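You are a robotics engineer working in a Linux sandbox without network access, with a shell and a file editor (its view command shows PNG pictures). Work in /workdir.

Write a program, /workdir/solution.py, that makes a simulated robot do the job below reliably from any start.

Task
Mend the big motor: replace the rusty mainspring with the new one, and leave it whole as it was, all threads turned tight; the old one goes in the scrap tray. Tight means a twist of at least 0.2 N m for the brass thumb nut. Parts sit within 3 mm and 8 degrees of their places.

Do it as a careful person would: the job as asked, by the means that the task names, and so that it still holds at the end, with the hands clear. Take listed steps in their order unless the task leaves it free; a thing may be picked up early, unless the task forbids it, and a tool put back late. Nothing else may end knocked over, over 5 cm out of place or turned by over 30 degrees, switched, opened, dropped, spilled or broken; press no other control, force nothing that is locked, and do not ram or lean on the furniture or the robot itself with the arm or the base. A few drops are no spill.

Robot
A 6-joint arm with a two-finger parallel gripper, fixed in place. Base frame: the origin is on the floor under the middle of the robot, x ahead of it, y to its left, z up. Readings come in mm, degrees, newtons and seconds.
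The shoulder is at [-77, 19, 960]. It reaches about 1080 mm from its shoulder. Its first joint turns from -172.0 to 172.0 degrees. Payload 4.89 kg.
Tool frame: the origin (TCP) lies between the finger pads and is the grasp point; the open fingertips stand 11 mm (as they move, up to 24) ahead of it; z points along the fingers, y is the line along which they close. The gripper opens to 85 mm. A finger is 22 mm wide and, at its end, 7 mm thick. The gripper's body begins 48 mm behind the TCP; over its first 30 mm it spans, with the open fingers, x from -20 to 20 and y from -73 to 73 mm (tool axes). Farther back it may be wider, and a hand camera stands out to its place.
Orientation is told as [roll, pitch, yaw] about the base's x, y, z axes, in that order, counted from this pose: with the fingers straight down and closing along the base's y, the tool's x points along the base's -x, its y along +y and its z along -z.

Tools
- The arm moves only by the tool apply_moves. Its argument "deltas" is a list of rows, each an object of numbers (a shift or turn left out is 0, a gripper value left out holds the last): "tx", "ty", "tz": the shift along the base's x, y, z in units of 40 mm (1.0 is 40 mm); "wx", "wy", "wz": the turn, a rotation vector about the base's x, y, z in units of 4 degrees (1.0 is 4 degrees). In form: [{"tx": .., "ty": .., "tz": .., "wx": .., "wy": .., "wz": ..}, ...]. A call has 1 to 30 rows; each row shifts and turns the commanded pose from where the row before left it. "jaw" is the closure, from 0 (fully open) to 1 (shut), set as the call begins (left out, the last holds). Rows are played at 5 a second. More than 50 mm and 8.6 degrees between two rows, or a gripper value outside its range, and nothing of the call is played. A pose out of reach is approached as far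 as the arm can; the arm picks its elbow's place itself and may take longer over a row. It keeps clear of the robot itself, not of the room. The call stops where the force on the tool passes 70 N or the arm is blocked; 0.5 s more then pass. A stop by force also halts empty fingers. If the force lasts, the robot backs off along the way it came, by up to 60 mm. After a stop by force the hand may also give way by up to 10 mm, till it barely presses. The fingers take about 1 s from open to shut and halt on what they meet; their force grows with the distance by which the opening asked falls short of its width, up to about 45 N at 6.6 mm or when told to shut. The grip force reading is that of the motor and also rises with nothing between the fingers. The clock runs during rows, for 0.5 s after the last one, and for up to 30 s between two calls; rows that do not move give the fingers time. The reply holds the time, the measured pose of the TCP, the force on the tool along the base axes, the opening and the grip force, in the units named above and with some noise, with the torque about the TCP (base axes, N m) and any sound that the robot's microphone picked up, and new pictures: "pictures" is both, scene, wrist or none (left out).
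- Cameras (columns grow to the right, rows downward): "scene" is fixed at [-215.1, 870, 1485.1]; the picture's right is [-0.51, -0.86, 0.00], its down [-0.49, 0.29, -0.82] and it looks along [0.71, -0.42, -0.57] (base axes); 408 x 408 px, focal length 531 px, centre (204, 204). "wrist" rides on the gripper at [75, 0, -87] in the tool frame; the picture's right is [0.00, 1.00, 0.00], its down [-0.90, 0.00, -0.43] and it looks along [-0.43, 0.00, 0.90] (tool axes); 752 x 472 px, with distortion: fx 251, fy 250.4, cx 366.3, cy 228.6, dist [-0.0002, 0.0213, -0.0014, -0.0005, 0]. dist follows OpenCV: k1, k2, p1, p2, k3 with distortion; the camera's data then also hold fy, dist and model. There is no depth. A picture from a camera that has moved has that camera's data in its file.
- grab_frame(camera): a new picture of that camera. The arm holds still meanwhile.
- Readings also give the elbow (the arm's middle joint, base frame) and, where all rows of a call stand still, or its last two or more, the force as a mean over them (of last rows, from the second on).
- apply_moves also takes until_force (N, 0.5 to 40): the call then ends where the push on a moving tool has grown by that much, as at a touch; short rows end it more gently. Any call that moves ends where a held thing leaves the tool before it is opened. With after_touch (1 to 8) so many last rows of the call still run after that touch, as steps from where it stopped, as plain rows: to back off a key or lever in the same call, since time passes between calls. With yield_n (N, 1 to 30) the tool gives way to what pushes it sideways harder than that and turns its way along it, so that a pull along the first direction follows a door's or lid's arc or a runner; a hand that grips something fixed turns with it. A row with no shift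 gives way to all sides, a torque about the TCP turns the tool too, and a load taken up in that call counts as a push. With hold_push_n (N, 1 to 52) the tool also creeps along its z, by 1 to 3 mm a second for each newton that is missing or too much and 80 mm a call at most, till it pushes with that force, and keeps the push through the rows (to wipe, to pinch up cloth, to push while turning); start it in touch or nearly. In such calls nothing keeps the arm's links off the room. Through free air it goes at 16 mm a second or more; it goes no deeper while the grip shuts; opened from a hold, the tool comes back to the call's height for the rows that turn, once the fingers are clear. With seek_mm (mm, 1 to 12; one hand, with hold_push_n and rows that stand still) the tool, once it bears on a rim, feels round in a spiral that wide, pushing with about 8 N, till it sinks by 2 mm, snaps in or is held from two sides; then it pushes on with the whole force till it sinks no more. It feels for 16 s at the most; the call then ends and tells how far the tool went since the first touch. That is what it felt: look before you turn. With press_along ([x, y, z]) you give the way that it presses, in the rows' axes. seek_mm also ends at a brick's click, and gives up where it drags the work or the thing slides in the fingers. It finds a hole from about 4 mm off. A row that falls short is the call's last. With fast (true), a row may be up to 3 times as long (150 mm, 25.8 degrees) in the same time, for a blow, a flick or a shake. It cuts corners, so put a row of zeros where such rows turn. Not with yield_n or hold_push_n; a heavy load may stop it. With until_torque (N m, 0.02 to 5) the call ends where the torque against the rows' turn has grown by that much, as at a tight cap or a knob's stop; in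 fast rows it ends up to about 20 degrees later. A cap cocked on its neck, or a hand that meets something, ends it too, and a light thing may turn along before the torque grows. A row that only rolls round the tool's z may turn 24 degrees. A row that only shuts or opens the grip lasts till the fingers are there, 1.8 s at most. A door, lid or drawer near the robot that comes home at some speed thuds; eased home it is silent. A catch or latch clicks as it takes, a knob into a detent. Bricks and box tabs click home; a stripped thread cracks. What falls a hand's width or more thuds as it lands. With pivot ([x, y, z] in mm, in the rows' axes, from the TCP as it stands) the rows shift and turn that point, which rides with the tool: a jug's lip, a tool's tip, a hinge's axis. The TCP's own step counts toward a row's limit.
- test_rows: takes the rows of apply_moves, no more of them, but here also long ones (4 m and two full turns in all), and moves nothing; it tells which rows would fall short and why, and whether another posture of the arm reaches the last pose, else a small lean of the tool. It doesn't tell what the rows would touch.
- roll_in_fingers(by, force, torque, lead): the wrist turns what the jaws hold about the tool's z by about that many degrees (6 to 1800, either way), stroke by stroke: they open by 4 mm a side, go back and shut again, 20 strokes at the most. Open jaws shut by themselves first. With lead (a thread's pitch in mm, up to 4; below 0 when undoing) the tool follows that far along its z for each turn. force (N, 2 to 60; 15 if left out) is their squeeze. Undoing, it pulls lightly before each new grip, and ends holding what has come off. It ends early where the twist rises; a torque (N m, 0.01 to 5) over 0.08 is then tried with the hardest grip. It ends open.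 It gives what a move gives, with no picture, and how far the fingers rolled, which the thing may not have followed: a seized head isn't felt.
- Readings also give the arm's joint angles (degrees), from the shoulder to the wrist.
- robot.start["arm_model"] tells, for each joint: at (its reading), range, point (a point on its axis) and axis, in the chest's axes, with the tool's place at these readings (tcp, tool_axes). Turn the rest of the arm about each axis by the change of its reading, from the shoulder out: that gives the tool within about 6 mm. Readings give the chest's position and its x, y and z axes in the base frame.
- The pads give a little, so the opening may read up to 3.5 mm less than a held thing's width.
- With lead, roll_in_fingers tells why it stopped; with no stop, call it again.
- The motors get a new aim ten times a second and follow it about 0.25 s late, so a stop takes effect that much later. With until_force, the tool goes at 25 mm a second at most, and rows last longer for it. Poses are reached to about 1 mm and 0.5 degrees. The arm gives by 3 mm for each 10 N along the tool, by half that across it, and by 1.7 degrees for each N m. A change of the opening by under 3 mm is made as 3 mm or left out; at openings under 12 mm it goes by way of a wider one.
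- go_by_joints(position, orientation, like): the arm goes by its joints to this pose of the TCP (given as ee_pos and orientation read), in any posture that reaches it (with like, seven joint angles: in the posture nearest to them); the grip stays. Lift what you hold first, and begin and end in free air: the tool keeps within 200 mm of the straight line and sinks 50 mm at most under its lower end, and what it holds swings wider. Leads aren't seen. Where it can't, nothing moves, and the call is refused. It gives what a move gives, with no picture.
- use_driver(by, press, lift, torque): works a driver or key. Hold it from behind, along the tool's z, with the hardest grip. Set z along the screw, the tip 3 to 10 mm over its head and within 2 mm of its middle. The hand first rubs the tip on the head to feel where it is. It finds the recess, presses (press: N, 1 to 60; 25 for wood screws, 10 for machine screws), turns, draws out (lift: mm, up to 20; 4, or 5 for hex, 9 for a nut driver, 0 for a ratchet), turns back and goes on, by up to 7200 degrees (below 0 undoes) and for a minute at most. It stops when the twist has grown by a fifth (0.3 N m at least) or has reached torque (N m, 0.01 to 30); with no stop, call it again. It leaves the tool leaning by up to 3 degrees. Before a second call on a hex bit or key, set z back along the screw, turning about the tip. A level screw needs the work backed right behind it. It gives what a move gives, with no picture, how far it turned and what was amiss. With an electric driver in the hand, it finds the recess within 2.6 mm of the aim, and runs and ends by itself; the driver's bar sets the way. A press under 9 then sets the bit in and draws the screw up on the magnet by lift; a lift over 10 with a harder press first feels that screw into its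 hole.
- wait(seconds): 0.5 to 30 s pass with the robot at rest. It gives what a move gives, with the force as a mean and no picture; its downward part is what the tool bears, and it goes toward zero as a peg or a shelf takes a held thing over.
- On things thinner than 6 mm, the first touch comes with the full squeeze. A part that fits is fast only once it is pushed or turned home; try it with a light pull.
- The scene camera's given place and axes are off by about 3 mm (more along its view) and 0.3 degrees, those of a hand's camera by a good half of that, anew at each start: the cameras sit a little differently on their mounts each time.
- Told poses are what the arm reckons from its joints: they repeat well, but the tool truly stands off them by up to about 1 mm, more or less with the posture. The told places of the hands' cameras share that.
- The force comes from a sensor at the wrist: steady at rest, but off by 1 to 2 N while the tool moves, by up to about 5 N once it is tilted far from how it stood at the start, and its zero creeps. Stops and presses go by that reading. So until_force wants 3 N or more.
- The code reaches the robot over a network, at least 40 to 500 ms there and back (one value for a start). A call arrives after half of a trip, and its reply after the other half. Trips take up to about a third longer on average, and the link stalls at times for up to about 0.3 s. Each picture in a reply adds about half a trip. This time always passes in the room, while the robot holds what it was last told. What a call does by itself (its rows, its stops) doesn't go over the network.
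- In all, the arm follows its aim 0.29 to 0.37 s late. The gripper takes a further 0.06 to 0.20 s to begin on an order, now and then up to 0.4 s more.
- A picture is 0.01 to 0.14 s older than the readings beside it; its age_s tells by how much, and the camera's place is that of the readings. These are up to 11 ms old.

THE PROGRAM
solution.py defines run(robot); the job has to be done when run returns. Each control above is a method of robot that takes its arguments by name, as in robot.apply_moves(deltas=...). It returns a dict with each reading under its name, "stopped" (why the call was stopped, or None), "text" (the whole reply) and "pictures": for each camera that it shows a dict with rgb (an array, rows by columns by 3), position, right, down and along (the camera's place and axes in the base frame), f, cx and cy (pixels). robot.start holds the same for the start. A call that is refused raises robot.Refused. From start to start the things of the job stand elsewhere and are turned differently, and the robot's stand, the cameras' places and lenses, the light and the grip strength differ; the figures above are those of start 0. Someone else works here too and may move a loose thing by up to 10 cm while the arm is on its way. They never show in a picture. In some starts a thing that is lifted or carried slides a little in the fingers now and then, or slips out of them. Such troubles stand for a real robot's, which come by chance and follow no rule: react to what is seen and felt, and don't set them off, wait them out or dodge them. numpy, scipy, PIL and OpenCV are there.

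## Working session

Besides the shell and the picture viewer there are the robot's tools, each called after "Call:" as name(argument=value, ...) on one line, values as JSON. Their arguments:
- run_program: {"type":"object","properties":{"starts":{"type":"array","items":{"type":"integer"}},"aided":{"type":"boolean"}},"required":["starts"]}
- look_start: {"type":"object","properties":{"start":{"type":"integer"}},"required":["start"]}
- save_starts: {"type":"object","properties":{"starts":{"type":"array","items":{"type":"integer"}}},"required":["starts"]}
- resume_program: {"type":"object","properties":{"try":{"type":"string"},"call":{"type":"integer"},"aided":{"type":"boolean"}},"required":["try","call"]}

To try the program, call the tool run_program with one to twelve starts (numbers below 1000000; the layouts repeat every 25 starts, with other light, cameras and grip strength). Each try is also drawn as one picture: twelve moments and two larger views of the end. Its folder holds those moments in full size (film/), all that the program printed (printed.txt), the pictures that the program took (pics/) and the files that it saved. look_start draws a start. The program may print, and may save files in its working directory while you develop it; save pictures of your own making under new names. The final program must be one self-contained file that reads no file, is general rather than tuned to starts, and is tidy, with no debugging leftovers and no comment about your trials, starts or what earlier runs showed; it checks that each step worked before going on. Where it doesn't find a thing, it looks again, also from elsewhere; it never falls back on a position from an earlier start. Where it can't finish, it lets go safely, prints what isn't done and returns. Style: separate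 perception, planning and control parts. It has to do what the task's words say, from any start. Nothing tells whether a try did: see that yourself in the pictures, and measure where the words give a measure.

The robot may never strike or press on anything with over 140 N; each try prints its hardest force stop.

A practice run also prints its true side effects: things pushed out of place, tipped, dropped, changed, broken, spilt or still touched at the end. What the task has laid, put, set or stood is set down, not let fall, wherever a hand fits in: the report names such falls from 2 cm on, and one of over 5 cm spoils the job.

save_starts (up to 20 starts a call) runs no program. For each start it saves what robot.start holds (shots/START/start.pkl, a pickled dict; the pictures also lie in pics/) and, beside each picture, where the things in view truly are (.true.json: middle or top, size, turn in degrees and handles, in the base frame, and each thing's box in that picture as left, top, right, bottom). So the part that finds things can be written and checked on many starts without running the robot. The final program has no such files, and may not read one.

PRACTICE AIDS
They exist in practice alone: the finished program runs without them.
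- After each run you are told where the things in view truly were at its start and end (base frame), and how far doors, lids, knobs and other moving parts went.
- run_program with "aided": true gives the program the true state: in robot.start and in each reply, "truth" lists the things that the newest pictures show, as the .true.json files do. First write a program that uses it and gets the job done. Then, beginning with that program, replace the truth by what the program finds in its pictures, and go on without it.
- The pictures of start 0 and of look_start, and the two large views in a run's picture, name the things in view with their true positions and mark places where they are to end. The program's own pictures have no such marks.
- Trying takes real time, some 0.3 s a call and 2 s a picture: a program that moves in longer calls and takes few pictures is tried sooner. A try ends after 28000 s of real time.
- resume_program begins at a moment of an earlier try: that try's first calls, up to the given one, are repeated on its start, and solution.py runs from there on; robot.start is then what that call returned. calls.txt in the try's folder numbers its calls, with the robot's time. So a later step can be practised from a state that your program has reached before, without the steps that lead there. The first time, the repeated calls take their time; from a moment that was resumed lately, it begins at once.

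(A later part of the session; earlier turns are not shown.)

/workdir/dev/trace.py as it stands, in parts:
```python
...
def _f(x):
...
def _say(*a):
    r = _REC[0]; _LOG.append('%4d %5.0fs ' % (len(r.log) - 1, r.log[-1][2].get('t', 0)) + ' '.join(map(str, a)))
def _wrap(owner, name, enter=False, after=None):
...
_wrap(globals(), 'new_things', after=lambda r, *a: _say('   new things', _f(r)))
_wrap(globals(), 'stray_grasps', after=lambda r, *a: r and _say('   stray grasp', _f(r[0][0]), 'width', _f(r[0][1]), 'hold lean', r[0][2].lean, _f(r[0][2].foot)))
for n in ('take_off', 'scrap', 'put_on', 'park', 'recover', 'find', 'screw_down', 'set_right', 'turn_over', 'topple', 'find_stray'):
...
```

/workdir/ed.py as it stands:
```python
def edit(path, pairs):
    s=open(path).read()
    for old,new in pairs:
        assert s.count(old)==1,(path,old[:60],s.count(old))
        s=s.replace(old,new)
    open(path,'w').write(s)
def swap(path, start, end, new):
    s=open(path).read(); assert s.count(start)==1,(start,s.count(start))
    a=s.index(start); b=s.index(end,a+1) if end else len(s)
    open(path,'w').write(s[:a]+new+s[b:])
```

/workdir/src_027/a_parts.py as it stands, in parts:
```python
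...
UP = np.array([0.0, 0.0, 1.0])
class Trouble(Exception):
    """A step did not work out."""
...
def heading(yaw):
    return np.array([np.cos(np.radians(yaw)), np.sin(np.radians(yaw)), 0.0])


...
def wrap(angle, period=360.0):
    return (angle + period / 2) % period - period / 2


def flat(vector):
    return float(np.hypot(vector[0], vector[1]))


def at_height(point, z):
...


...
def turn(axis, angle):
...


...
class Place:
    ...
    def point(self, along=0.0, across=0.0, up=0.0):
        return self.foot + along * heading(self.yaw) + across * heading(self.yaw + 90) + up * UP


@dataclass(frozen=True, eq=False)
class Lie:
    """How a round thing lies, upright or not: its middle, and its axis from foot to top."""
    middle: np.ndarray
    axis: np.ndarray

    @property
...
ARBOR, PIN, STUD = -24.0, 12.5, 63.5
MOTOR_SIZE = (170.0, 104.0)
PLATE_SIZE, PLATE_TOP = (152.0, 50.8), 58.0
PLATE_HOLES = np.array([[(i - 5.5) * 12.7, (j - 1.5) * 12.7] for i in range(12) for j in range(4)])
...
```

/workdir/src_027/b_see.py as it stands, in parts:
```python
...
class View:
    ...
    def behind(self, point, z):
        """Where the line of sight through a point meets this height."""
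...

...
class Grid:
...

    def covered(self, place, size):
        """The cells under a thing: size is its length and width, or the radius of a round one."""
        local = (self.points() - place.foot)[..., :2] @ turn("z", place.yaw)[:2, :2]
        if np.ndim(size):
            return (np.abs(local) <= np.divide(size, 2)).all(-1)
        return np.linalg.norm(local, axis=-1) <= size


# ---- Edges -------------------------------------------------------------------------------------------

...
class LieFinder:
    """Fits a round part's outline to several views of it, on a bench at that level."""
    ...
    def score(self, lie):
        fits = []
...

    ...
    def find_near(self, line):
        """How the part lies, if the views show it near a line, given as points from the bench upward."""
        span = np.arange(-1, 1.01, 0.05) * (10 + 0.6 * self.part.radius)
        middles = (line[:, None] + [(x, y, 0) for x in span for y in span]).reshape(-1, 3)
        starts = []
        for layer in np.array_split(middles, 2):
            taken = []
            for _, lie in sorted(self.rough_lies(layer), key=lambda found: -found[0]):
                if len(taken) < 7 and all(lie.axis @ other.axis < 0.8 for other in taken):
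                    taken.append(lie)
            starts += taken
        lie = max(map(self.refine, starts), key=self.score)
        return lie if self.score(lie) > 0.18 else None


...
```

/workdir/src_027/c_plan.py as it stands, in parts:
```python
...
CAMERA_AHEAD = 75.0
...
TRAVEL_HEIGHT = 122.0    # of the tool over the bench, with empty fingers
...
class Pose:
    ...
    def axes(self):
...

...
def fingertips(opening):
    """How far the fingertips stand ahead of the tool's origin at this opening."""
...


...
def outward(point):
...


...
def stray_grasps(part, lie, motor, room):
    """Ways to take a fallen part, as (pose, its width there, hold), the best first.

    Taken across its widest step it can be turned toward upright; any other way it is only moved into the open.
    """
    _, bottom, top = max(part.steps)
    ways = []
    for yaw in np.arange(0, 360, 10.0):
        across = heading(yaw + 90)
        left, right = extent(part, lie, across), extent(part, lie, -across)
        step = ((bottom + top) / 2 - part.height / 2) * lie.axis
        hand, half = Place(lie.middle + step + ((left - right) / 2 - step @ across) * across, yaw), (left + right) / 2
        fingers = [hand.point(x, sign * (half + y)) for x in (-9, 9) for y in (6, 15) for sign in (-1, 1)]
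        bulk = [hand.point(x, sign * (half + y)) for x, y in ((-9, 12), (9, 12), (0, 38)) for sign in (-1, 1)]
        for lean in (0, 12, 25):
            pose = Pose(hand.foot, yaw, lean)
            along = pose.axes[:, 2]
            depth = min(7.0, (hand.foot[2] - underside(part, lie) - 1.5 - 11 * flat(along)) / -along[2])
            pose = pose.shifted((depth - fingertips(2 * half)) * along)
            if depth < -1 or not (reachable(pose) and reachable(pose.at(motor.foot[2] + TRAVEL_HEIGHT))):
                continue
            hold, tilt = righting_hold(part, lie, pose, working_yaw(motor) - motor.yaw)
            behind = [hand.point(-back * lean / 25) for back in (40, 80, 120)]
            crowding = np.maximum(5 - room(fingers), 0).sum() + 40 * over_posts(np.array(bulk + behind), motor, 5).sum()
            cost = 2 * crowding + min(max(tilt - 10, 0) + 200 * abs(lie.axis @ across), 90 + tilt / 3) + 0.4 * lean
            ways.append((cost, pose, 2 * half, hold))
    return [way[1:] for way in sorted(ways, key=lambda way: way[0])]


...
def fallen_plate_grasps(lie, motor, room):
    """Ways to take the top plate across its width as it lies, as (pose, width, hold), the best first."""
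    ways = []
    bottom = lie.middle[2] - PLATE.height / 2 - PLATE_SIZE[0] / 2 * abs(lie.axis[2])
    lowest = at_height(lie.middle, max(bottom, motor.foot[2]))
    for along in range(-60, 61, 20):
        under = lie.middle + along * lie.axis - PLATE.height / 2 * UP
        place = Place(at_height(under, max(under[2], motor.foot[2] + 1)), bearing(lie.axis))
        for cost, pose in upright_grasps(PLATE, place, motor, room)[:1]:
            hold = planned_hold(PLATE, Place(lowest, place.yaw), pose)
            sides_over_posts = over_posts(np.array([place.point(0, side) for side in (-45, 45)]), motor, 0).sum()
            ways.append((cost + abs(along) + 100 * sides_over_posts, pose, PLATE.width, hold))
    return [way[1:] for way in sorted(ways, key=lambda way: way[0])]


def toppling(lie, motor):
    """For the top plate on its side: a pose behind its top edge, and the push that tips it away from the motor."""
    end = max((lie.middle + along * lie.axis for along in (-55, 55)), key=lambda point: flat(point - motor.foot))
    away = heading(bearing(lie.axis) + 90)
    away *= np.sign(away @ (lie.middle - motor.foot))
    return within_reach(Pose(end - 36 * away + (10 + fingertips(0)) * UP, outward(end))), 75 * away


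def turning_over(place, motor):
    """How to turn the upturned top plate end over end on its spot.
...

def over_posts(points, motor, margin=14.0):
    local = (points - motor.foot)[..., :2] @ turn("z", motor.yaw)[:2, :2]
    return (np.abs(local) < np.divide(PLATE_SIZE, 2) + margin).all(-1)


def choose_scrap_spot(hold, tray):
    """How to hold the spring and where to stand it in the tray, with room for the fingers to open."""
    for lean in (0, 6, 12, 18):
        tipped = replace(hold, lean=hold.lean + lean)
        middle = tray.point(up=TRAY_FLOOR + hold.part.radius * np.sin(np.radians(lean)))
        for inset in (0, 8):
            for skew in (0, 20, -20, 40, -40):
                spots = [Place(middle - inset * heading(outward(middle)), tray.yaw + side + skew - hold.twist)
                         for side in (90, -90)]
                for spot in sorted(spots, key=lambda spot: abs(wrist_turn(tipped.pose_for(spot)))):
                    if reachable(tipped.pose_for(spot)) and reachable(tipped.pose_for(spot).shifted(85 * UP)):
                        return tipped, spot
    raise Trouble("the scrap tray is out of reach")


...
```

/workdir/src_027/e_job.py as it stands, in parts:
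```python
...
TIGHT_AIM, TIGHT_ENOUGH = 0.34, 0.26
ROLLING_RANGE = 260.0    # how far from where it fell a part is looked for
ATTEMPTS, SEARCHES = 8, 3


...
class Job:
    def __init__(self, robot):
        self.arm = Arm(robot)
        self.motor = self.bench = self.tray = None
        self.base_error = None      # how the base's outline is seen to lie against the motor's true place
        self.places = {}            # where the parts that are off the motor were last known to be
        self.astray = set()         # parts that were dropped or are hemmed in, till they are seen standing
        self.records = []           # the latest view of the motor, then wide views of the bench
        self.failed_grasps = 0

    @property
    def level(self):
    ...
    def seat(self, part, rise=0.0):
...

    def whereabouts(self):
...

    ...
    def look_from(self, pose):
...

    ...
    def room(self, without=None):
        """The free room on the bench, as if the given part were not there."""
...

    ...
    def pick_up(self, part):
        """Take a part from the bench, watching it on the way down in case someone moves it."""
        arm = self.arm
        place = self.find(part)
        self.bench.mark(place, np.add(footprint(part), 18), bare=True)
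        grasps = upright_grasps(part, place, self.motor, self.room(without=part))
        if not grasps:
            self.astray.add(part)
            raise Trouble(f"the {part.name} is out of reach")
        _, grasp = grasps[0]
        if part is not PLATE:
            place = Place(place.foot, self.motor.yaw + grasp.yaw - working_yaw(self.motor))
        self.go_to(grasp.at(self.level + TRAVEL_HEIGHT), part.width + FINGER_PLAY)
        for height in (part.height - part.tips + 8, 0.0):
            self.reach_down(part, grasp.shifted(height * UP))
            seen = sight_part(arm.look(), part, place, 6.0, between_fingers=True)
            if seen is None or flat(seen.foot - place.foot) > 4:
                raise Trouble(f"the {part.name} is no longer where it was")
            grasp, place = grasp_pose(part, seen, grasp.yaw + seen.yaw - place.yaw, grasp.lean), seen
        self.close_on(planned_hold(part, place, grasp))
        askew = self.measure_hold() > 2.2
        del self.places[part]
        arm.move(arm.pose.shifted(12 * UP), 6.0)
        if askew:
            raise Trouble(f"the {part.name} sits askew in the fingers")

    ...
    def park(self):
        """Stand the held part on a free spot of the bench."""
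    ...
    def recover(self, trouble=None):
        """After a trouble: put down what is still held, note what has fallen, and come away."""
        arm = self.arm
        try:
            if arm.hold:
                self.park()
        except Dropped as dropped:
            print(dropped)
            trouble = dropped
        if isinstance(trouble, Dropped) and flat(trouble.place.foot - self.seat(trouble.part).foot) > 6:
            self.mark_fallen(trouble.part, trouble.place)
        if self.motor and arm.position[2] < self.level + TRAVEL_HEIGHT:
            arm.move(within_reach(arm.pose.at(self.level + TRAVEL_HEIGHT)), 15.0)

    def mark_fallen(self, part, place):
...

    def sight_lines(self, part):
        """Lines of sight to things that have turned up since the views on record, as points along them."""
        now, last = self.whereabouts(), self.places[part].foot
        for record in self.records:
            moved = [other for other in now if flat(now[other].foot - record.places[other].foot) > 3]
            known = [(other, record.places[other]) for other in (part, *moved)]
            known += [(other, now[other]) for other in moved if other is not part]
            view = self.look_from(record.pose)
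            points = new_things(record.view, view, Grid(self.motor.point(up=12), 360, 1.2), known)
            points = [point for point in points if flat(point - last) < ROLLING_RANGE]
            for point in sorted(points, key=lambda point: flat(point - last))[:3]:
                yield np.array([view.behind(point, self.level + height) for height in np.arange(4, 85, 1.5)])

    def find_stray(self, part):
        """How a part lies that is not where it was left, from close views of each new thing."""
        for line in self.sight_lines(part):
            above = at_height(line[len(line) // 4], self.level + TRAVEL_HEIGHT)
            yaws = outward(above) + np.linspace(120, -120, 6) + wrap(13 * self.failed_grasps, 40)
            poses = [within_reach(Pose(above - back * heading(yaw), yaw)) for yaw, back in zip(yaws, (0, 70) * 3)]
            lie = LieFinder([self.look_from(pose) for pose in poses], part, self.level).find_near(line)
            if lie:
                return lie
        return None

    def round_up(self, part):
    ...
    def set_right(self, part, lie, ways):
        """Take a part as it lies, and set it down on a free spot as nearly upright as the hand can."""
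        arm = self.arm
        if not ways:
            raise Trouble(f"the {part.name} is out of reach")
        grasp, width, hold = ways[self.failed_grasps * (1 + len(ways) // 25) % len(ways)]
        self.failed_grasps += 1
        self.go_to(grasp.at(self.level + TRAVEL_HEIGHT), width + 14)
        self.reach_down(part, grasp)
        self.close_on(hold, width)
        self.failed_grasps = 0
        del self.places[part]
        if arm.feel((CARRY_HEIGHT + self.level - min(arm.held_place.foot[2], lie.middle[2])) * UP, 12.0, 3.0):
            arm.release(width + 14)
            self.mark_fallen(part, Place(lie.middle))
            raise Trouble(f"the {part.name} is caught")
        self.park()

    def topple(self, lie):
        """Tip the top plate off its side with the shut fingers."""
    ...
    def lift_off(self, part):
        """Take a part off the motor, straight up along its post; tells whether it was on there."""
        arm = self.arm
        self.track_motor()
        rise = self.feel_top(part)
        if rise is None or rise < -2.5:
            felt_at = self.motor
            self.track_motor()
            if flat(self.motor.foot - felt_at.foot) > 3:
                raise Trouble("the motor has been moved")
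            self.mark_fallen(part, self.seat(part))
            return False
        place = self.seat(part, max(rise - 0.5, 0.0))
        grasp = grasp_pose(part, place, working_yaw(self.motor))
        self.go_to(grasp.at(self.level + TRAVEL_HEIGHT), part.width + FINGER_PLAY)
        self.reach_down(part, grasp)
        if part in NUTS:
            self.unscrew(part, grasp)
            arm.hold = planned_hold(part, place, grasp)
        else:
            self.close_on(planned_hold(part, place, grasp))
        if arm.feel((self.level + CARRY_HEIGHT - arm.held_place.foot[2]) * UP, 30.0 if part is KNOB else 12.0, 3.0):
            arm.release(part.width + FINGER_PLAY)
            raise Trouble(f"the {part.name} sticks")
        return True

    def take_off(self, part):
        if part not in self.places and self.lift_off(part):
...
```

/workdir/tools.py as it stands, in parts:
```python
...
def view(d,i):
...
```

```bash
cd /workdir; cat ed.py; cat > /tmp/x.py <<'EOF'
from ed import edit, swap
edit('src/b_see.py', [
('''        """How the part lies, if the views show it near a line, given as points from the bench upward."""''',
 '''        """The score and the lie that fit best near a line, given as points from the bench upward."""'''),
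('''        lie = max(map(self.refine, starts), key=self.score)
        return lie if self.score(lie) > 0.18 else None
''','''        lie = max(map(self.refine, starts), key=self.score)
        return self.score(lie), lie
'''),
])
edit('src/a_parts.py', [
('''MOTOR_SIZE = (170.0, 104.0)
''','''MOTOR_SIZE, BASE_TOP, POST_TOP = (170.0, 104.0), 10.0, 80.0
'''),
])
edit('src/c_plan.py', [
('''    """Ways to take a fallen part, as (pose, its width there, hold), the best first.
''','''    """Ways to take a fallen part, as (cost, pose, its width there, hold).
'''),
('''        bulk = [hand.point(x, sign * (half + y)) for x, y in ((-9, 12), (9, 12), (0, 38)) for sign in (-1, 1)]
''',''),
('''            behind = [hand.point(-back * lean / 25) for back in (40, 80, 120)]
            crowding = np.maximum(5 - room(fingers), 0).sum() + 40 * over_posts(np.array(bulk + behind), motor, 5).sum()
''','''            crowding = np.maximum(5 - room(fingers), 0).sum() + 25 * in_motor(hand_points(pose, 2 * half + 14), motor)
'''),
('''            ways.append((cost, pose, 2 * half, hold))
    return [way[1:] for way in sorted(ways, key=lambda way: way[0])]
''','''            ways.append((cost, pose, 2 * half, hold))
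    return ways
'''),
('''    """Ways to take the top plate across its width as it lies, as (pose, width, hold), the best first."""''',
 '''    """Ways to take the top plate across its width as it lies, as (cost, pose, width, hold)."""'''),
('''PLATE.width, hold))
    return [way[1:] for way in sorted(ways, key=lambda way: way[0])]
''','''PLATE.width, hold))
    return ways


def choose_way(ways, failures):
    """The cheapest way to take a part; one that is like a grasp that has failed costs more."""
    def cost(way):
        unlike = [np.hypot(flat(way[1].position - pose.position) / 25, wrap(way[1].yaw - pose.yaw, 180) / 30)
                  for pose in failures]
        return way[0] + 150 * np.exp(-np.square(unlike)).sum()

    return min(ways, key=cost)[1:]
'''),
('''def over_posts(points, motor, margin=14.0):
    local = (points - motor.foot)[..., :2] @ turn("z", motor.yaw)[:2, :2]
    return (np.abs(local) < np.divide(PLATE_SIZE, 2) + margin).all(-1)
''','''def over_posts(points, motor, margin=14.0):
    return motor.covers(points, np.add(PLATE_SIZE, 2 * margin))


def in_motor(points, motor):
    """How many of the points lie in the motor's base or among its posts."""
    heights = points[:, 2] - motor.foot[2]
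    in_base = motor.covers(points, np.add(MOTOR_SIZE, 4)) & (heights < BASE_TOP + 1)
    return np.sum(in_base | over_posts(points, motor, 5) & (heights < POST_TOP))


def hand_points(pose, opening):
    """Points on the outside of the fingers, the gripper's body and the camera."""
    side, tip = opening / 2, fingertips(opening)
    flank = [(11, side + 7, tip), (11, side + 14, tip - 30), (20, side + 32, -48), (35, 25, -80)]
    points = [(ahead * x, left * y, z) for x, y, z in flank for ahead in (-1, 1) for left in (-1, 1)]
    points += [(CAMERA_AHEAD, y, -75) for y in (-25, 25)]
    return pose.position + points @ pose.axes.T
'''),
])
edit('src/a_parts.py', [
('''        return self.foot + along * heading(self.yaw) + across * heading(self.yaw + 90) + up * UP
''','''        return self.foot + along * heading(self.yaw) + across * heading(self.yaw + 90) + up * UP

    def covers(self, points, size):
        """Which points lie under a thing here: size is its length and width, or the radius of a round one."""
        local = (points - self.foot)[..., :2] @ turn("z", self.yaw)[:2, :2]
        if np.ndim(size):
            return (np.abs(local) <= np.divide(size, 2)).all(-1)
        return np.linalg.norm(local, axis=-1) <= size
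'''),
])
swap('src/b_see.py', '''    def covered(self, place, size):''', '''# ---- Edges ---''', '''    def covered(self, place, size):
        return place.covers(self.points(), size)


''')
edit('src/e_job.py', [
('''ROLLING_RANGE = 260.0    # how far from where it fell a part is looked for
''','''ROLLING_RANGE = 260.0    # how far from where it fell a part is looked for
SURE_FIT, LEAST_FIT = 0.33, 0.18    # of a fallen part's outline
'''),
('''        self.failed_grasps = 0

    @property''','''        self.failed_grasps = []     # poses in which a fallen part was not got hold of

    @property'''),
('''        if isinstance(trouble, Dropped) and flat(trouble.place.foot - self.seat(trouble.part).foot) > 6:
            self.mark_fallen(trouble.part, trouble.place)
''','''        if not isinstance(trouble, Dropped):
            for part in self.astray - set(self.places):
                self.mark_fallen(part, self.seat(part))
        elif flat(trouble.place.foot - self.seat(trouble.part).foot) > 6:
            self.mark_fallen(trouble.part, trouble.place)
        else:
            self.astray.add(trouble.part)
'''),
('''        """After a trouble: put down what is still held, note what has fallen, and come away."""
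''','''        """After a trouble: put down what is still held, note what has fallen, and come away.

        A part that was lost over its post is first taken to have slid back onto that.
        """
'''),
('''            for point in sorted(points, key=lambda point: flat(point - last))[:3]:
                yield np.array([view.behind(point, self.level + height) for height in np.arange(4, 85, 1.5)])
''','''            for point in sorted(points, key=lambda point: flat(point - last))[:6]:
                if all(flat(point - other) > 12 for other in given):
                    given.append(point)
                    yield np.array([view.behind(point, self.level + height) for height in np.arange(4, 85, 1.5)])
'''),
('''        now, last = self.whereabouts(), self.places[part].foot
''','''        now, last, given = self.whereabouts(), self.places[part].foot, []
'''),
('''        for line in self.sight_lines(part):
            above = at_height(line[len(line) // 4], self.level + TRAVEL_HEIGHT)
            yaws = outward(above) + np.linspace(120, -120, 6) + wrap(13 * self.failed_grasps, 40)
''','''        best, best_score = None, LEAST_FIT
        for line in self.sight_lines(part):
            above = at_height(line[len(line) // 4], self.level + TRAVEL_HEIGHT)
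            yaws = outward(above) + np.linspace(120, -120, 6) + wrap(13 * len(self.failed_grasps), 40)
'''),
('''            lie = LieFinder([self.look_from(pose) for pose in poses], part, self.level).find_near(line)
            if lie:
                return lie
        return None
''','''            score, lie = LieFinder([self.look_from(pose) for pose in poses], part, self.level).find_near(line)
            if score > SURE_FIT:
                return lie
            score *= 0.93 ** sum(flat(pose.position - lie.middle) < 30 for pose in self.failed_grasps)
            if score > best_score:
                best, best_score = lie, score
        return best
'''),
('''        grasp, width, hold = ways[self.failed_grasps * (1 + len(ways) // 25) % len(ways)]
        self.failed_grasps += 1
''','''        grasp, width, hold = choose_way(ways, self.failed_grasps)
        self.failed_grasps.append(grasp)
'''),
('''        self.failed_grasps = 0
        del self.places[part]
''','''        del self.places[part]
'''),
('''            raise Trouble(f"the {part.name} is caught")
        self.park()
''','''            raise Trouble(f"the {part.name} is caught")
        self.failed_grasps.clear()
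        self.park()
'''),
('''            raise Trouble(f"the {part.name} sticks")
        return True
''','''            raise Trouble(f"the {part.name} sticks")
        self.astray.discard(part)
        return True
'''),
])
edit('dev/trace.py', [
('''_wrap(globals(), 'stray_grasps', after=lambda r, *a: r and _say('   stray grasp', _f(r[0][0]), 'width', _f(r[0][1]), 'hold lean', r[0][2].lean, _f(r[0][2].foot)))''',
 '''_wrap(globals(), 'choose_way', after=lambda r, *a: _say('   stray grasp', _f(r[0]), 'width', _f(r[1]), 'hold lean', r[2].lean, _f(r[2].foot)))'''),
])
EOF
python3 - < /tmp/x.py; sed -n 66,80p src/b_see.py; ./build.sh trace chaos; awk 'length>120' src/*.py
```

```text
def edit(path, pairs):
    s=open(path).read()
    for old,new in pairs:
        assert s.count(old)==1,(path,old[:60],s.count(old))
        s=s.replace(old,new)
    open(path,'w').write(s)
def swap(path, start, end, new):
    s=open(path).read(); assert s.count(start)==1,(start,s.count(start))
    a=s.index(start); b=s.index(end,a+1) if end else len(s)
    open(path,'w').write(s[:a]+new+s[b:])
        return self.point(cells[None, :], cells[:, None])

    def cells(self, points):
        return (np.asarray(points)[..., :2] - self.middle[:2]) / self.cell + self.half

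    def covered(self, place, size):
        return place.covers(self.points(), size)


# ---- Edges -------------------------------------------------------------------------------------------

def edge_directions(image, sigma):
    """Each cell's edge normal as a complex number of twice its angle, near unit size on a clear edge."""
    smooth = cv2.GaussianBlur(np.sqrt(image + 4), (0, 0), sigma)
    slope = (cv2.Sobel(smooth, cv2.CV_32F, 1, 0) + 1j * cv2.Sobel(smooth, cv2.CV_32F, 0, 1)) * (sigma / 8)
```

Call:
run_program(starts=[12,22,6,9,16,19], aided=true)

```text
start 12: the program ran to its end; ended at 1652 s after 473 calls; force stops 0; side effects: none; picture: runs/029_start12/film.png
truly, at the start (base frame, mm): new mainspring middle [677.0, 623.0, 769.0], turned 41.0 degrees; brass train wheel middle [550.0, 716.0, 795.0], turned -45.0 degrees; green top plate middle [541.0, 725.0, 812.0], turned -45.0 degrees; brass thumb nut middle [496.0, 770.0, 824.0], turned -45.0 degrees; brass thumb nut middle [586.0, 680.0, 824.0], turned -45.0 degrees; black winding knob middle [524.0, 742.0, 832.0], turned -45.0 degrees; rusty mainspring middle [524.0, 742.0, 785.0], turned -45.0 degrees; scrap tray top [750.0, 509.0, 764.0], turned -45.0 degrees
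truly, at the end (base frame, mm): new mainspring middle [677.0, 624.0, 769.0], turned 41.0 degrees; ratchet wheel middle [421.0, 703.0, 770.0], turned -45.0 degrees; brass train wheel middle [668.0, 440.0, 779.0], turned -119.0 degrees; green top plate middle [315.0, 851.0, 766.0], turned -45.0 degrees; brass thumb nut middle [464.0, 659.0, 766.0], turned 90.0 degrees; brass thumb nut middle [570.0, 555.0, 766.0], turned -90.0 degrees; black winding knob middle [400.0, 781.0, 769.0], turned -45.0 degrees; rusty mainspring middle [669.0, 569.0, 769.0], turned -159.0 degrees; scrap tray top [750.0, 509.0, 764.0], turned -45.0 degrees; big clockwork motor middle [541.0, 725.0, 798.0], turned -45.0 degrees; tachometer spindle middle [721.0, 865.0, 770.0], turned to -0.0 degrees (shut 0.0, open 360.0); hand tachometer middle [764.0, 798.0, 772.0], turned 123.0 degrees; broken mainspring middle [785.0, 674.0, 764.0], turned -45.0 degrees; scrap tray middle [750.0, 509.0, 772.0], turned -45.0 degrees; cork work board middle [569.0, 1015.0, 764.0], turned -44.0 degrees; black lead plug middle [789.0, 944.0, 767.0], turned -45.0 degrees
truly, parts that move: zero button slides from 0 (shut) to 3 (open) mm: -0 at the start, -0 to -0 on the way, -0 at the end; tachometer spindle turns from 0 (shut) to 360 (open) degrees: -0 at the start, -0 to -0 on the way, -0 at the end; tachometer pointer turns from 0 (shut) to 270 (open) degrees: 0 at the start, 0 to 0 on the way, 0 at the end; kitchen scale tare button slides from 0 (shut) to 2 (open) mm: -0 at the start, -0 to -0 on the way, -0 at the end; smooth black clockwork motor winding square turns from 0 (shut) to -360 (open) degrees: 0 at the start, 0 to 0 on the way, 0 at the end; electric motor reversing lever turns from 0 (shut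) to 28 (open) degrees: 0 at the start, 0 to 0 on the way, 0 at the end; outer terminal nut turns from 0 (shut) to 360 (open) degrees: -0 at the start, -0 to -0 on the way, -0 at the end
the first thumb nut slipped out of the fingers; trying again
the second thumb nut slipped out of the fingers; trying again
the train wheel slipped out of the fingers; trying again
the fingers met something on the way to the train wheel; trying again
the rusty mainspring slipped out of the fingers; trying again
there is no free room on the bench for the rusty mainspring; trying again
Stopped: there is no free room on the bench for the rusty mainspring. Not done: put the rusty mainspring in the scrap tray; put on the new mainspring; put on the train wheel; put on the ratchet wheel; put on the top plate; put on the second thumb nut; put on the first thumb nut; put on the winding knob.

start 22: the program ran to its end; ended at 3836 s after 1145 calls; force stops 0; side effects: k4 nut1 on the floor; picture: runs/029_start22/film.png
truly, at the start (base frame, mm): new mainspring middle [532.0, 752.0, 769.0], turned 95.0 degrees; ratchet wheel middle [594.0, 601.0, 804.0], turned -45.0 degrees; brass train wheel middle [620.0, 575.0, 795.0], turned -45.0 degrees; green top plate middle [611.0, 584.0, 812.0], turned -45.0 degrees; brass thumb nut middle [566.0, 628.0, 824.0], turned -45.0 degrees; brass thumb nut middle [656.0, 539.0, 824.0], turned -45.0 degrees; black winding knob middle [594.0, 601.0, 832.0], turned -45.0 degrees; rusty mainspring middle [594.0, 601.0, 785.0], turned -45.0 degrees; scrap tray top [820.0, 368.0, 764.0], turned -45.0 degrees
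truly, at the end (base frame, mm): new mainspring middle [595.0, 601.0, 785.0], turned -148.0 degrees; brass train wheel middle [621.0, 576.0, 795.0], turned -68.0 degrees; green top plate middle [612.0, 584.0, 812.0], turned -45.0 degrees; brass thumb nut middle [515.0, 673.0, 766.0], turned -72.0 degrees; black winding knob middle [484.0, 654.0, 769.0], turned -45.0 degrees; rusty mainspring middle [819.0, 368.0, 773.0], turned 31.0 degrees; scrap tray top [820.0, 368.0, 764.0], turned -45.0 degrees; big clockwork motor middle [612.0, 584.0, 798.0], turned -45.0 degrees; zero button middle [845.0, 641.0, 783.0], slid to -0.0 (shut 0.0, open 3.0); tachometer spindle middle [791.0, 724.0, 770.0], turned to -0.0 degrees (shut 0.0, open 360.0); hand tachometer middle [834.0, 657.0, 772.0], turned 123.0 degrees; broken mainspring middle [855.0, 533.0, 764.0], turned -45.0 degrees; scrap tray middle [820.0, 368.0, 772.0], turned -45.0 degrees; cork work board middle [640.0, 874.0, 764.0], turned -44.0 degrees; black lead plug middle [859.0, 803.0, 767.0], turned -45.0 degrees
truly, parts that move: zero button slides from 0 (shut) to 3 (open) mm: -0 at the start, -0 to -0 on the way, -0 at the end; tachometer spindle turns from 0 (shut) to 360 (open) degrees: -0 at the start, -0 to -0 on the way, -0 at the end; tachometer pointer turns from 0 (shut) to 270 (open) degrees: 0 at the start, 0 to 0 on the way, 0 at the end; smooth black clockwork motor winding square turns from 0 (shut) to -360 (open) degrees: 0 at the start, 0 to 0 on the way, 0 at the end; smooth black clockwork motor drive shaft turns from 0 (shut) to 360 (open) degrees: 0 at the start, 0 to 0 on the way, 0 at the end; kitchen scale tare button slides from 0 (shut) to 2 (open) mm: -0 at the start, -0 to -0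 on the way, -0 at the end; electric motor reversing lever turns from 0 (shut) to 28 (open) degrees: 0 at the start, 0 to 0 on the way, 0 at the end; smooth black motor brake lever turns from 0 (shut) to -22 (open) degrees: 0 at the start, 0 to 0 on the way, 0 at the end
the first thumb nut slipped out of the fingers; trying again
the second thumb nut slipped out of the fingers; trying again
the ratchet wheel slipped out of the fingers; trying again
the train wheel slipped out of the fingers; trying again
the rusty mainspring slipped out of the fingers; trying again
the new mainspring is no longer where it was; trying again
the new mainspring slipped out of the fingers; trying again
the train wheel slipped out of the fingers; trying again
the ratchet wheel slipped out of the fingers; trying again
the second thumb nut slipped out of the fingers; trying again
the fingers did not close on the second thumb nut; trying again
the fingers did not close on the second thumb nut; trying again
the second thumb nut is no longer where it was; trying again
the second thumb nut is no longer where it was; trying again
the second thumb nut is no longer where it was; trying again
the second thumb nut is no longer where it was; trying again
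Stopped: the second thumb nut is no longer where it was. Not done: put on the second thumb nut; put on the first thumb nut; put on the winding knob.

start 6: the program ran to its end; ended at 3335 s after 986 calls; force stops 0; side effects: none; picture: runs/029_start6/film.png
truly, at the start (base frame, mm): new mainspring middle [619.0, 432.0, 769.0], turned -56.0 degrees; brass train wheel middle [620.0, 575.0, 795.0], turned -45.0 degrees; green top plate middle [612.0, 583.0, 812.0], turned -45.0 degrees; brass thumb nut middle [567.0, 628.0, 824.0], turned -45.0 degrees; brass thumb nut middle [657.0, 538.0, 824.0], turned -45.0 degrees; black winding knob middle [595.0, 600.0, 832.0], turned -45.0 degrees; rusty mainspring middle [595.0, 600.0, 785.0], turned -45.0 degrees; scrap tray top [765.0, 383.0, 764.0], turned -129.0 degrees
truly, at the end (base frame, mm): new mainspring middle [595.0, 601.0, 785.0], turned -63.0 degrees; ratchet wheel middle [594.0, 600.0, 804.0], turned -161.0 degrees; brass train wheel middle [620.0, 575.0, 795.0], turned 68.0 degrees; green top plate middle [612.0, 584.0, 812.0], turned -45.0 degrees; brass thumb nut middle [545.0, 665.0, 766.0], turned 107.0 degrees; brass thumb nut middle [656.0, 538.0, 824.0], turned -89.0 degrees; black winding knob middle [487.0, 659.0, 769.0], turned -30.0 degrees; rusty mainspring middle [764.0, 384.0, 773.0], turned 174.0 degrees; scrap tray top [765.0, 383.0, 764.0], turned -129.0 degrees; big clockwork motor middle [612.0, 583.0, 798.0], turned -45.0 degrees; zero button middle [845.0, 640.0, 783.0], slid to -0.0 (shut 0.0, open 3.0); tachometer spindle middle [791.0, 723.0, 770.0], turned to -0.0 degrees (shut 0.0, open 360.0); hand tachometer middle [834.0, 657.0, 772.0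], turned 123.0 degrees; scrap tray middle [765.0, 383.0, 772.0], turned -129.0 degrees; broken mainspring middle [855.0, 533.0, 764.0], turned -45.0 degrees; cork work board middle [640.0, 873.0, 764.0], turned -44.0 degrees
truly, parts that move: tachometer spindle turns from 0 (shut) to 360 (open) degrees: -0 at the start, -0 to -0 on the way, -0 at the end; tachometer pointer turns from 0 (shut) to 270 (open) degrees: 0 at the start, 0 to 0 on the way, 0 at the end; zero button slides from 0 (shut) to 3 (open) mm: -0 at the start, -0 to -0 on the way, -0 at the end; smooth black clockwork motor winding square turns from 0 (shut) to -360 (open) degrees: 0 at the start, 0 to 0 on the way, 0 at the end; smooth black clockwork motor drive shaft turns from 0 (shut) to 360 (open) degrees: 0 at the start, 0 to 0 on the way, 0 at the end; kitchen scale tare button slides from 0 (shut) to 2 (open) mm: -0 at the start, -0 to -0 on the way, -0 at the end; electric motor reversing lever turns from 0 (shut) to 28 (open) degrees: 0 at the start, 0 to 0 on the way, 0 at the end; smooth black motor brake lever turns from 0 (shut) to -22 (open) degrees: 0 at the start, 0 to 0 on the way, 0 at the end
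the winding knob slipped out of the fingers; trying again
the first thumb nut slipped out of the fingers; trying again
the second thumb nut slipped out of the fingers; trying again
the train wheel slipped out of the fingers; trying again
the rusty mainspring slipped out of the fingers; trying again
the rusty mainspring is no longer where it was; trying again
the new mainspring slipped out of the fingers; trying again
the train wheel slipped out of the fingers; trying again
the ratchet wheel slipped out of the fingers; trying again
the first thumb nut is no longer where it was; trying again
the first thumb nut is no longer where it was; trying again
the first thumb nut is no longer where it was; trying again
the first thumb nut is no longer where it was; trying again
the first thumb nut is no longer where it was; trying again
the first thumb nut is no longer where it was; trying again
the first thumb nut is no longer where it was; trying again
Stopped: the first thumb nut is no longer where it was. Not done: put on the first thumb nut; put on the winding knob.

start 9: the program ran to its end; ended at 1246 s after 315 calls; force stops 0; side effects: none; picture: runs/029_start9/film.png
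truly, at the start (base frame, mm): new mainspring middle [436.0, 607.0, 769.0], turned 110.0 degrees; brass train wheel middle [514.0, 681.0, 795.0], turned -45.0 degrees; green top plate middle [506.0, 689.0, 812.0], turned -45.0 degrees; brass thumb nut middle [461.0, 734.0, 824.0], turned -45.0 degrees; brass thumb nut middle [550.0, 645.0, 824.0], turned -45.0 degrees; black winding knob middle [489.0, 706.0, 832.0], turned -45.0 degrees; rusty mainspring middle [489.0, 706.0, 785.0], turned -45.0 degrees; scrap tray top [642.0, 544.0, 764.0], turned 99.0 degrees
truly, at the end (base frame, mm): new mainspring middle [436.0, 607.0, 769.0], turned 110.0 degrees; ratchet wheel middle [489.0, 706.0, 804.0], turned -45.0 degrees; brass train wheel middle [514.0, 680.0, 795.0], turned -45.0 degrees; green top plate middle [505.0, 689.0, 812.0], turned -45.0 degrees; brass thumb nut middle [323.0, 720.0, 766.0], turned -9.0 degrees; brass thumb nut middle [596.0, 647.0, 771.0], turned 111.0 degrees; black winding knob middle [379.0, 660.0, 769.0], turned 29.0 degrees; rusty mainspring middle [489.0, 706.0, 785.0], turned -45.0 degrees; scrap tray top [642.0, 544.0, 764.0], turned 99.0 degrees; big clockwork motor middle [505.0, 689.0, 798.0], turned -45.0 degrees; scrap tray middle [642.0, 544.0, 772.0], turned 99.0 degrees; tachometer spindle middle [685.0, 830.0, 770.0], turned to -0.0 degrees (shut 0.0, open 360.0); hand tachometer middle [728.0, 763.0, 772.0], turned 123.0 degrees; broken mainspring middle [749.0, 639.0, 764.0], turned -45.0 degrees; cork work board middle [534.0, 979.0, 764.0], turned -44.0 degrees; black lead plug middle [753.0, 909.0, 767.0], turned -45.0 degrees
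truly, parts that move: tachometer spindle turns from 0 (shut) to 360 (open) degrees: -0 at the start, -0 to -0 on the way, -0 at the end; tachometer pointer turns from 0 (shut) to 270 (open) degrees: 0 at the start, 0 to 0 on the way, 0 at the end; zero button slides from 0 (shut) to 3 (open) mm: -0 at the start, -0 to -0 on the way, -0 at the end; kitchen scale tare button slides from 0 (shut) to 2 (open) mm: -0 at the start, -0 to -0 on the way, -0 at the end
the winding knob slipped out of the fingers; trying again
the first thumb nut slipped out of the fingers; trying again
the second thumb nut slipped out of the fingers; trying again
the fingers met something on the way to the second thumb nut; trying again
the fingers met something on the way to the second thumb nut; trying again
the fingers met something on the way to the second thumb nut; trying again
the fingers met something on the way to the second thumb nut; trying again
the fingers met something on the way to the second thumb nut; trying again
the fingers met something on the way to the second thumb nut; trying again
Stopped: the fingers met something on the way to the second thumb nut. Not done: take off the second thumb nut; take off the top plate; take off the ratchet wheel; take off the train wheel; put the rusty mainspring in the scrap tray; put on the new mainspring; put on the train wheel; put on the ratchet wheel; put on the top plate; put on the second thumb nut; put on the first thumb nut; put on the winding knob.

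start 16: the program ran to its end; ended at 4371 s after 1361 calls; force stops 0; side effects: none; picture: runs/029_start16/film.png
truly, at the start (base frame, mm): new mainspring middle [833.0, 511.0, 769.0], turned 71.0 degrees; brass train wheel middle [656.0, 610.0, 795.0], turned -45.0 degrees; green top plate middle [647.0, 619.0, 812.0], turned -45.0 degrees; brass thumb nut middle [602.0, 664.0, 824.0], turned -45.0 degrees; brass thumb nut middle [692.0, 574.0, 824.0], turned -45.0 degrees; black winding knob middle [630.0, 636.0, 832.0], turned -45.0 degrees; rusty mainspring middle [630.0, 636.0, 785.0], turned -45.0 degrees; scrap tray top [749.0, 407.0, 764.0], turned 52.0 degrees
truly, at the end (base frame, mm): new mainspring middle [626.0, 632.0, 785.0], turned 135.0 degrees; brass train wheel middle [653.0, 607.0, 795.0], turned 118.0 degrees; green top plate middle [644.0, 616.0, 812.0], turned -42.0 degrees; brass thumb nut middle [597.0, 659.0, 824.0], turned -179.0 degrees; brass thumb nut middle [691.0, 573.0, 824.0], turned -158.0 degrees; black winding knob middle [626.0, 632.0, 832.0], turned 11.0 degrees; rusty mainspring middle [750.0, 406.0, 773.0], turned 77.0 degrees; scrap tray top [749.0, 407.0, 764.0], turned 52.0 degrees; big clockwork motor middle [644.0, 616.0, 798.0], turned -42.0 degrees; scrap tray middle [749.0, 407.0, 772.0], turned 52.0 degrees; zero button middle [881.0, 676.0, 783.0], slid to -0.0 (shut 0.0, open 3.0); tachometer spindle middle [827.0, 759.0, 770.0], turned to -0.0 degrees (shut 0.0, open 360.0); hand tachometer middle [870.0, 692.0, 772.0], turned 123.0 degrees; broken mainspring middle [891.0, 568.0, 764.0], turned -45.0 degrees; cork work board middle [675.0, 909.0, 764.0], turned -44.0 degrees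; black lead plug middle [895.0, 838.0, 767.0], turned -45.0 degrees
truly, parts that move: tachometer spindle turns from 0 (shut) to 360 (open) degrees: -0 at the start, -0 to -0 on the way, -0 at the end; zero button slides from 0 (shut) to 3 (open) mm: -0 at the start, -0 to -0 on the way, -0 at the end; tachometer pointer turns from 0 (shut) to 270 (open) degrees: 0 at the start, 0 to 0 on the way, 0 at the end; kitchen scale tare button slides from 0 (shut) to 2 (open) mm: -0 at the start, -0 to -0 on the way, -0 at the end; smooth black clockwork motor winding square turns from 0 (shut) to -360 (open) degrees: 0 at the start, 0 to 0 on the way, 0 at the end; electric motor reversing lever turns from 0 (shut) to 28 (open) degrees: 0 at the start, 0 to 0 on the way, 0 at the end; smooth black clockwork motor drive shaft turns from 0 (shut) to 360 (open) degrees: 0 at the start, 0 to 0 on the way, 0 at the end; smooth black motor brake lever turns from 0 (shut) to -22 (open) degrees: 0 at the start, 0 to 0 on the way, 0 at the end
the winding knob slipped out of the fingers; trying again
the first thumb nut slipped out of the fingers; trying again
the ratchet wheel slipped out of the fingers; trying again
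the train wheel slipped out of the fingers; trying again
the train wheel slipped out of the fingers; trying again
the train wheel slipped out of the fingers; trying again
the rusty mainspring slipped out of the fingers; trying again
the train wheel slipped out of the fingers; trying again
the ratchet wheel slipped out of the fingers; trying again
the second thumb nut slipped out of the fingers; trying again
the first thumb nut slipped out of the fingers; trying again
the winding knob slipped out of the fingers; trying again
the winding knob is caught; trying again
the arm did not get where it was sent; trying again
The motor is mended.

start 19: the program ran to its end; ended at 3941 s after 1090 calls; force stops 0; side effects: k4 old on the floor; picture: runs/029_start19/film.png
truly, at the start (base frame, mm): new mainspring middle [611.0, 413.0, 769.0], turned -110.0 degrees; brass train wheel middle [550.0, 575.0, 795.0], turned -45.0 degrees; green top plate middle [541.0, 583.0, 812.0], turned -45.0 degrees; brass thumb nut middle [496.0, 628.0, 824.0], turned -45.0 degrees; brass thumb nut middle [586.0, 538.0, 824.0], turned -45.0 degrees; black winding knob middle [524.0, 600.0, 832.0], turned -45.0 degrees; rusty mainspring middle [524.0, 600.0, 785.0], turned -45.0 degrees; scrap tray top [750.0, 368.0, 764.0], turned -45.0 degrees
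truly, at the end (base frame, mm): new mainspring middle [611.0, 413.0, 769.0], turned -110.0 degrees; ratchet wheel middle [562.0, 724.0, 774.0], turned -44.0 degrees; brass train wheel middle [378.0, 718.0, 779.0], turned 120.0 degrees; green top plate middle [696.0, 612.0, 766.0], turned -45.0 degrees; brass thumb nut middle [414.0, 654.0, 766.0], turned 74.0 degrees; brass thumb nut middle [641.0, 496.0, 766.0], turned 89.0 degrees; black winding knob middle [585.0, 660.0, 769.0], turned -46.0 degrees; rusty mainspring middle [103.0, 308.0, 9.0], turned 7.0 degrees; scrap tray top [750.0, 368.0, 764.0], turned -45.0 degrees; big clockwork motor middle [541.0, 583.0, 798.0], turned -45.0 degrees; zero button middle [775.0, 640.0, 783.0], slid to -0.0 (shut 0.0, open 3.0); tachometer spindle middle [721.0, 723.0, 770.0], turned to -0.0 degrees (shut 0.0, open 360.0); hand tachometer middle [764.0, 657.0, 772.0], turned 123.0 degrees; broken mainspring middle [785.0, 533.0, 764.0], turned -45.0 degrees; scrap tray middle [750.0, 368.0, 772.0], turned -45.0 degrees; cork work board middle [569.0, 873.0, 764.0], turned -44.0 degrees
truly, parts that move: zero button slides from 0 (shut) to 3 (open) mm: -0 at the start, -0 to -0 on the way, -0 at the end; tachometer pointer turns from 0 (shut) to 270 (open) degrees: 0 at the start, 0 to 0 on the way, 0 at the end; tachometer spindle turns from 0 (shut) to 360 (open) degrees: -0 at the start, -0 to -0 on the way, -0 at the end; smooth black clockwork motor winding square turns from 0 (shut) to -360 (open) degrees: 0 at the start, 0 to 0 on the way, 0 at the end; smooth black clockwork motor drive shaft turns from 0 (shut) to 360 (open) degrees: 0 at the start, 0 to 0 on the way, 0 at the end; kitchen scale tare button slides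 from 0 (shut) to 2 (open) mm: -0 at the start, -0 to -0 on the way, -0 at the end; electric motor reversing lever turns from 0 (shut) to 28 (open) degrees: 0 at the start, 0 to 0 on the way, 0 at the end; smooth black motor brake lever turns from 0 (shut) to -22 (open) degrees: 0 at the start, 0 to 0 on the way, 0 at the end
the winding knob slipped out of the fingers; trying again
the second thumb nut slipped out of the fingers; trying again
the ratchet wheel slipped out of the fingers; trying again
the train wheel slipped out of the fingers; trying again
the rusty mainspring slipped out of the fingers; trying again
the rusty mainspring was not found; trying again
the fingers did not close on the rusty mainspring; trying again
the fingers did not close on the rusty mainspring; trying again
the rusty mainspring was not found; trying again
the fingers did not close on the rusty mainspring; trying again
the fingers did not close on the rusty mainspring; trying again
Stopped: the rusty mainspring was not found. Not done: put the rusty mainspring in the scrap tray; put on the new mainspring; put on the train wheel; put on the ratchet wheel; put on the top plate; put on the second thumb nut; put on the first thumb nut; put on the winding knob.
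```

```bash
cd /workdir; grep -n "put_on (.*first" runs/029_start6/trace.txt | head -2; awk '/> put_on \( first/{on=1} on' runs/029_start6/trace.txt | head -30 | cut -c1-190; echo; awk '/did not close on the second/{n++} n>=2' runs/029_start22/trace.txt | head -50 | cut -c1-190
```

```text
382: 888  3125s > put_on ( first thumb nut)
390: 901  3152s > put_on ( first thumb nut)
 888  3125s > put_on ( first thumb nut)
 890  3128s   motor (612.0 582.9 760.6 y-45.02)
 890  3128s > find ( first thumb nut)
 892  3134s    sight first thumb nut score 0.76 moved [-0.0, 0.1, 0.0] yaw 0.00 TRUE d=[-0.2, 0.2, -1.0] tilt 0 yaw 107.0
 896  3143s    sight first thumb nut score 0.46 moved [-0.3, 0.2, 0.0] yaw 0.00 TRUE d=[0.1, 0.0, -1.0] tilt 0 yaw 107.0
 900  3149s    sight first thumb nut score 0.00 NONE TRUE d=[0.1, 0.0, -1.0] tilt 0 yaw 107.0
 900  3149s PRINT the first thumb nut is no longer where it was; trying again
 900  3149s > recover ( the first thumb nut is no longer where it was)
 901  3152s > put_on ( first thumb nut)
 903  3155s   motor (612.1 583.1 760.6 y-45.08)
 903  3155s > find ( first thumb nut)
 905  3160s    sight first thumb nut score 0.77 moved [-0.0, 0.2, 0.0] yaw 0.00 TRUE d=[-0.1, -0.0, -1.0] tilt 0 yaw 107.0
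 909  3169s    sight first thumb nut score 0.44 moved [-0.4, 0.1, 0.0] yaw 0.00 TRUE d=[0.3, -0.1, -1.0] tilt 0 yaw 107.0
 913  3175s    sight first thumb nut score 0.00 NONE TRUE d=[0.3, -0.1, -1.0] tilt 0 yaw 107.0
 913  3175s PRINT the first thumb nut is no longer where it was; trying again
 913  3175s > recover ( the first thumb nut is no longer where it was)
 914  3178s > put_on ( first thumb nut)
 916  3181s   motor (611.9 583.0 760.6 y-45.07)
 916  3181s > find ( first thumb nut)
 918  3187s    sight first thumb nut score 0.77 moved [0.2, -0.1, 0.0] yaw 0.00 TRUE d=[-0.3, 0.1, -1.0] tilt 0 yaw 107.0
 923  3197s    sight first thumb nut score 0.42 moved [-0.7, 0.4, 0.0] yaw 0.00 TRUE d=[0.4, -0.3, -1.0] tilt 0 yaw 107.0
 926  3201s    sight first thumb nut score 0.14 NONE TRUE d=[0.4, -0.3, -1.0] tilt 0 yaw 107.0
 926  3201s PRINT the first thumb nut is no longer where it was; trying again
 926  3201s > recover ( the first thumb nut is no longer where it was)
 927  3204s > put_on ( first thumb nut)
 929  3208s   motor (612.1 583.1 760.6 y-45.00)
 929  3208s > find ( first thumb nut)
 931  3213s    sight first thumb nut score 0.77 moved [-0.1, -0.0, 0.0] yaw 0.00 TRUE d=[-0.2, 0.1, -1.0] tilt 0 yaw 107.0
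 935  3223s    sight first thumb nut score 0.41 moved [-0.3, 0.2, 0.0] yaw 0.00 TRUE d=[0.1, -0.0, -1.0] tilt 0 yaw 107.0
 941  3232s    sight first thumb nut score 0.00 NONE TRUE d=[0.1, -0.0, -1.0] tilt 0 yaw 107.0

 964  3330s > recover ( the fingers did not close on the second thumb nut)
 965  3333s > put_on ( second thumb nut)
 967  3339s   motor (612.2 583.9 760.8 y-44.56)
 967  3339s > find ( second thumb nut)
 967  3339s > find_stray ( second thumb nut)
 969  3344s    new things ()
 971  3350s    new things ([634.9, 528.3, 772.8] [911.9, 570.5, 772.8])
 983  3380s    lie second thumb nut (0.22 <613.7 522.7 798.6 tilt 70 to -136>) fits 0.22/70 0.18/85 0.17/100 0.16/151 TRUE d=[-98.7, 150.3, -32.6] tilt 0 yaw -72.0
 985  3399s    new things ()
 987  3406s    new things ()
 987  3406s > set_right ( second thumb nut <613.7 522.7 798.6 tilt 70 to -136> ..)
 987  3406s    stray grasp [612.3 521.4 815.4 y50.0 l0] width 25.32 hold lean -60.0 [-11.5, -0.2, 22.3]
 993  3422s PRINT the fingers did not close on the second thumb nut; trying again
 993  3422s > recover ( the fingers did not close on the second thumb nut)
 994  3425s > put_on ( second thumb nut)
 996  3430s   motor (612.1 583.9 760.8 y-44.58)
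 996  3430s > find ( second thumb nut)
 996  3430s > find_stray ( second thumb nut)
 998  3436s    new things ()
1000  3442s    new things ([635.8, 527.6, 772.8])
1012  3471s    lie second thumb nut (0.18 <643.0 531.4 813.0 tilt 29 to -168>) fits 0.18/29 0.18/63 0.17/97 0.16/171 TRUE d=[-128.0, 141.6, -47.0] tilt 0 yaw -72.0
1014  3491s    new things ([995.3, 396.1, 772.8])
1016  3498s    new things ()
1018  3503s   survey
1018  3503s   sight_tray ( [612.1, 583.9, 760.8] 0.20) -> (815.4 367.9 760.8 y135.00)
1020  3510s    sight second thumb nut score 0.22 NONE TRUE d=[10.9, 58.3, -1.2] tilt 0 yaw -72.0
1022  3514s    sight second thumb nut score 0.19 NONE TRUE d=[-83.5, 219.1, -1.2] tilt 0 yaw -72.0
1024  3519s    sight second thumb nut score 0.20 NONE TRUE d=[-321.9, 370.3, -1.2] tilt 0 yaw -72.0
1026  3525s   survey
1026  3525s   sight_tray ( [612.1, 583.9, 760.8] 0.20) -> (811.2 374.2 760.8 y135.00)
1028  3531s    sight second thumb nut score 0.22 NONE TRUE d=[-50.7, -13.3, -1.2] tilt 0 yaw -72.0
1030  3535s    sight second thumb nut score 0.18 NONE TRUE d=[-25.1, 178.7, -1.2] tilt 0 yaw -72.0
1032  3539s    sight second thumb nut score 0.22 NONE TRUE d=[-8.3, 42.7, -1.2] tilt 0 yaw -72.0
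1034  3546s   survey
1034  3546s   sight_tray ( [612.1, 583.9, 760.8] 0.20) -> (818.7 369.0 760.8 y135.00)
1036  3552s    sight second thumb nut score 0.19 NONE TRUE d=[-264.2, 208.3, -1.2] tilt 0 yaw -72.0
1038  3558s    sight second thumb nut score 0.00 NONE TRUE d=[-371.4, 309.9, -1.2] tilt 0 yaw -72.0
1040  3565s    sight second thumb nut score 0.26 NONE TRUE d=[-241.0, 233.9, -1.2] tilt 0 yaw -72.0
1042  3571s   survey
1042  3571s   sight_tray ( [612.1, 583.9, 760.8] 0.20) -> None
1044  3576s    sight second thumb nut score 0.00 NONE TRUE d=[-55.6, 45.9, -1.2] tilt 0 yaw -72.0
1046  3580s    sight second thumb nut score 0.00 NONE TRUE d=[2.8, -27.7, -1.2] tilt 0 yaw -72.0
1048  3584s    sight second thumb nut score 0.22 NONE TRUE d=[18.0, 48.3, -1.2] tilt 0 yaw -72.0
1050  3590s   survey
1050  3590s   sight_tray ( [612.1, 583.9, 760.8] 0.20) -> None
1052  3596s    sight second thumb nut score 0.15 NONE TRUE d=[-81.9, 165.1, -1.2] tilt 0 yaw -72.0
1054  3599s    sight second thumb nut score 0.21 NONE TRUE d=[-49.1, 161.9, -1.2] tilt 0 yaw -72.0
1056  3602s    sight second thumb nut score 0.15 NONE TRUE d=[-36.3, 204.3, -1.2] tilt 0 yaw -72.0
1058  3609s   survey
1058  3609s   sight_tray ( [612.1, 583.9, 760.8] 0.20) -> None
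```

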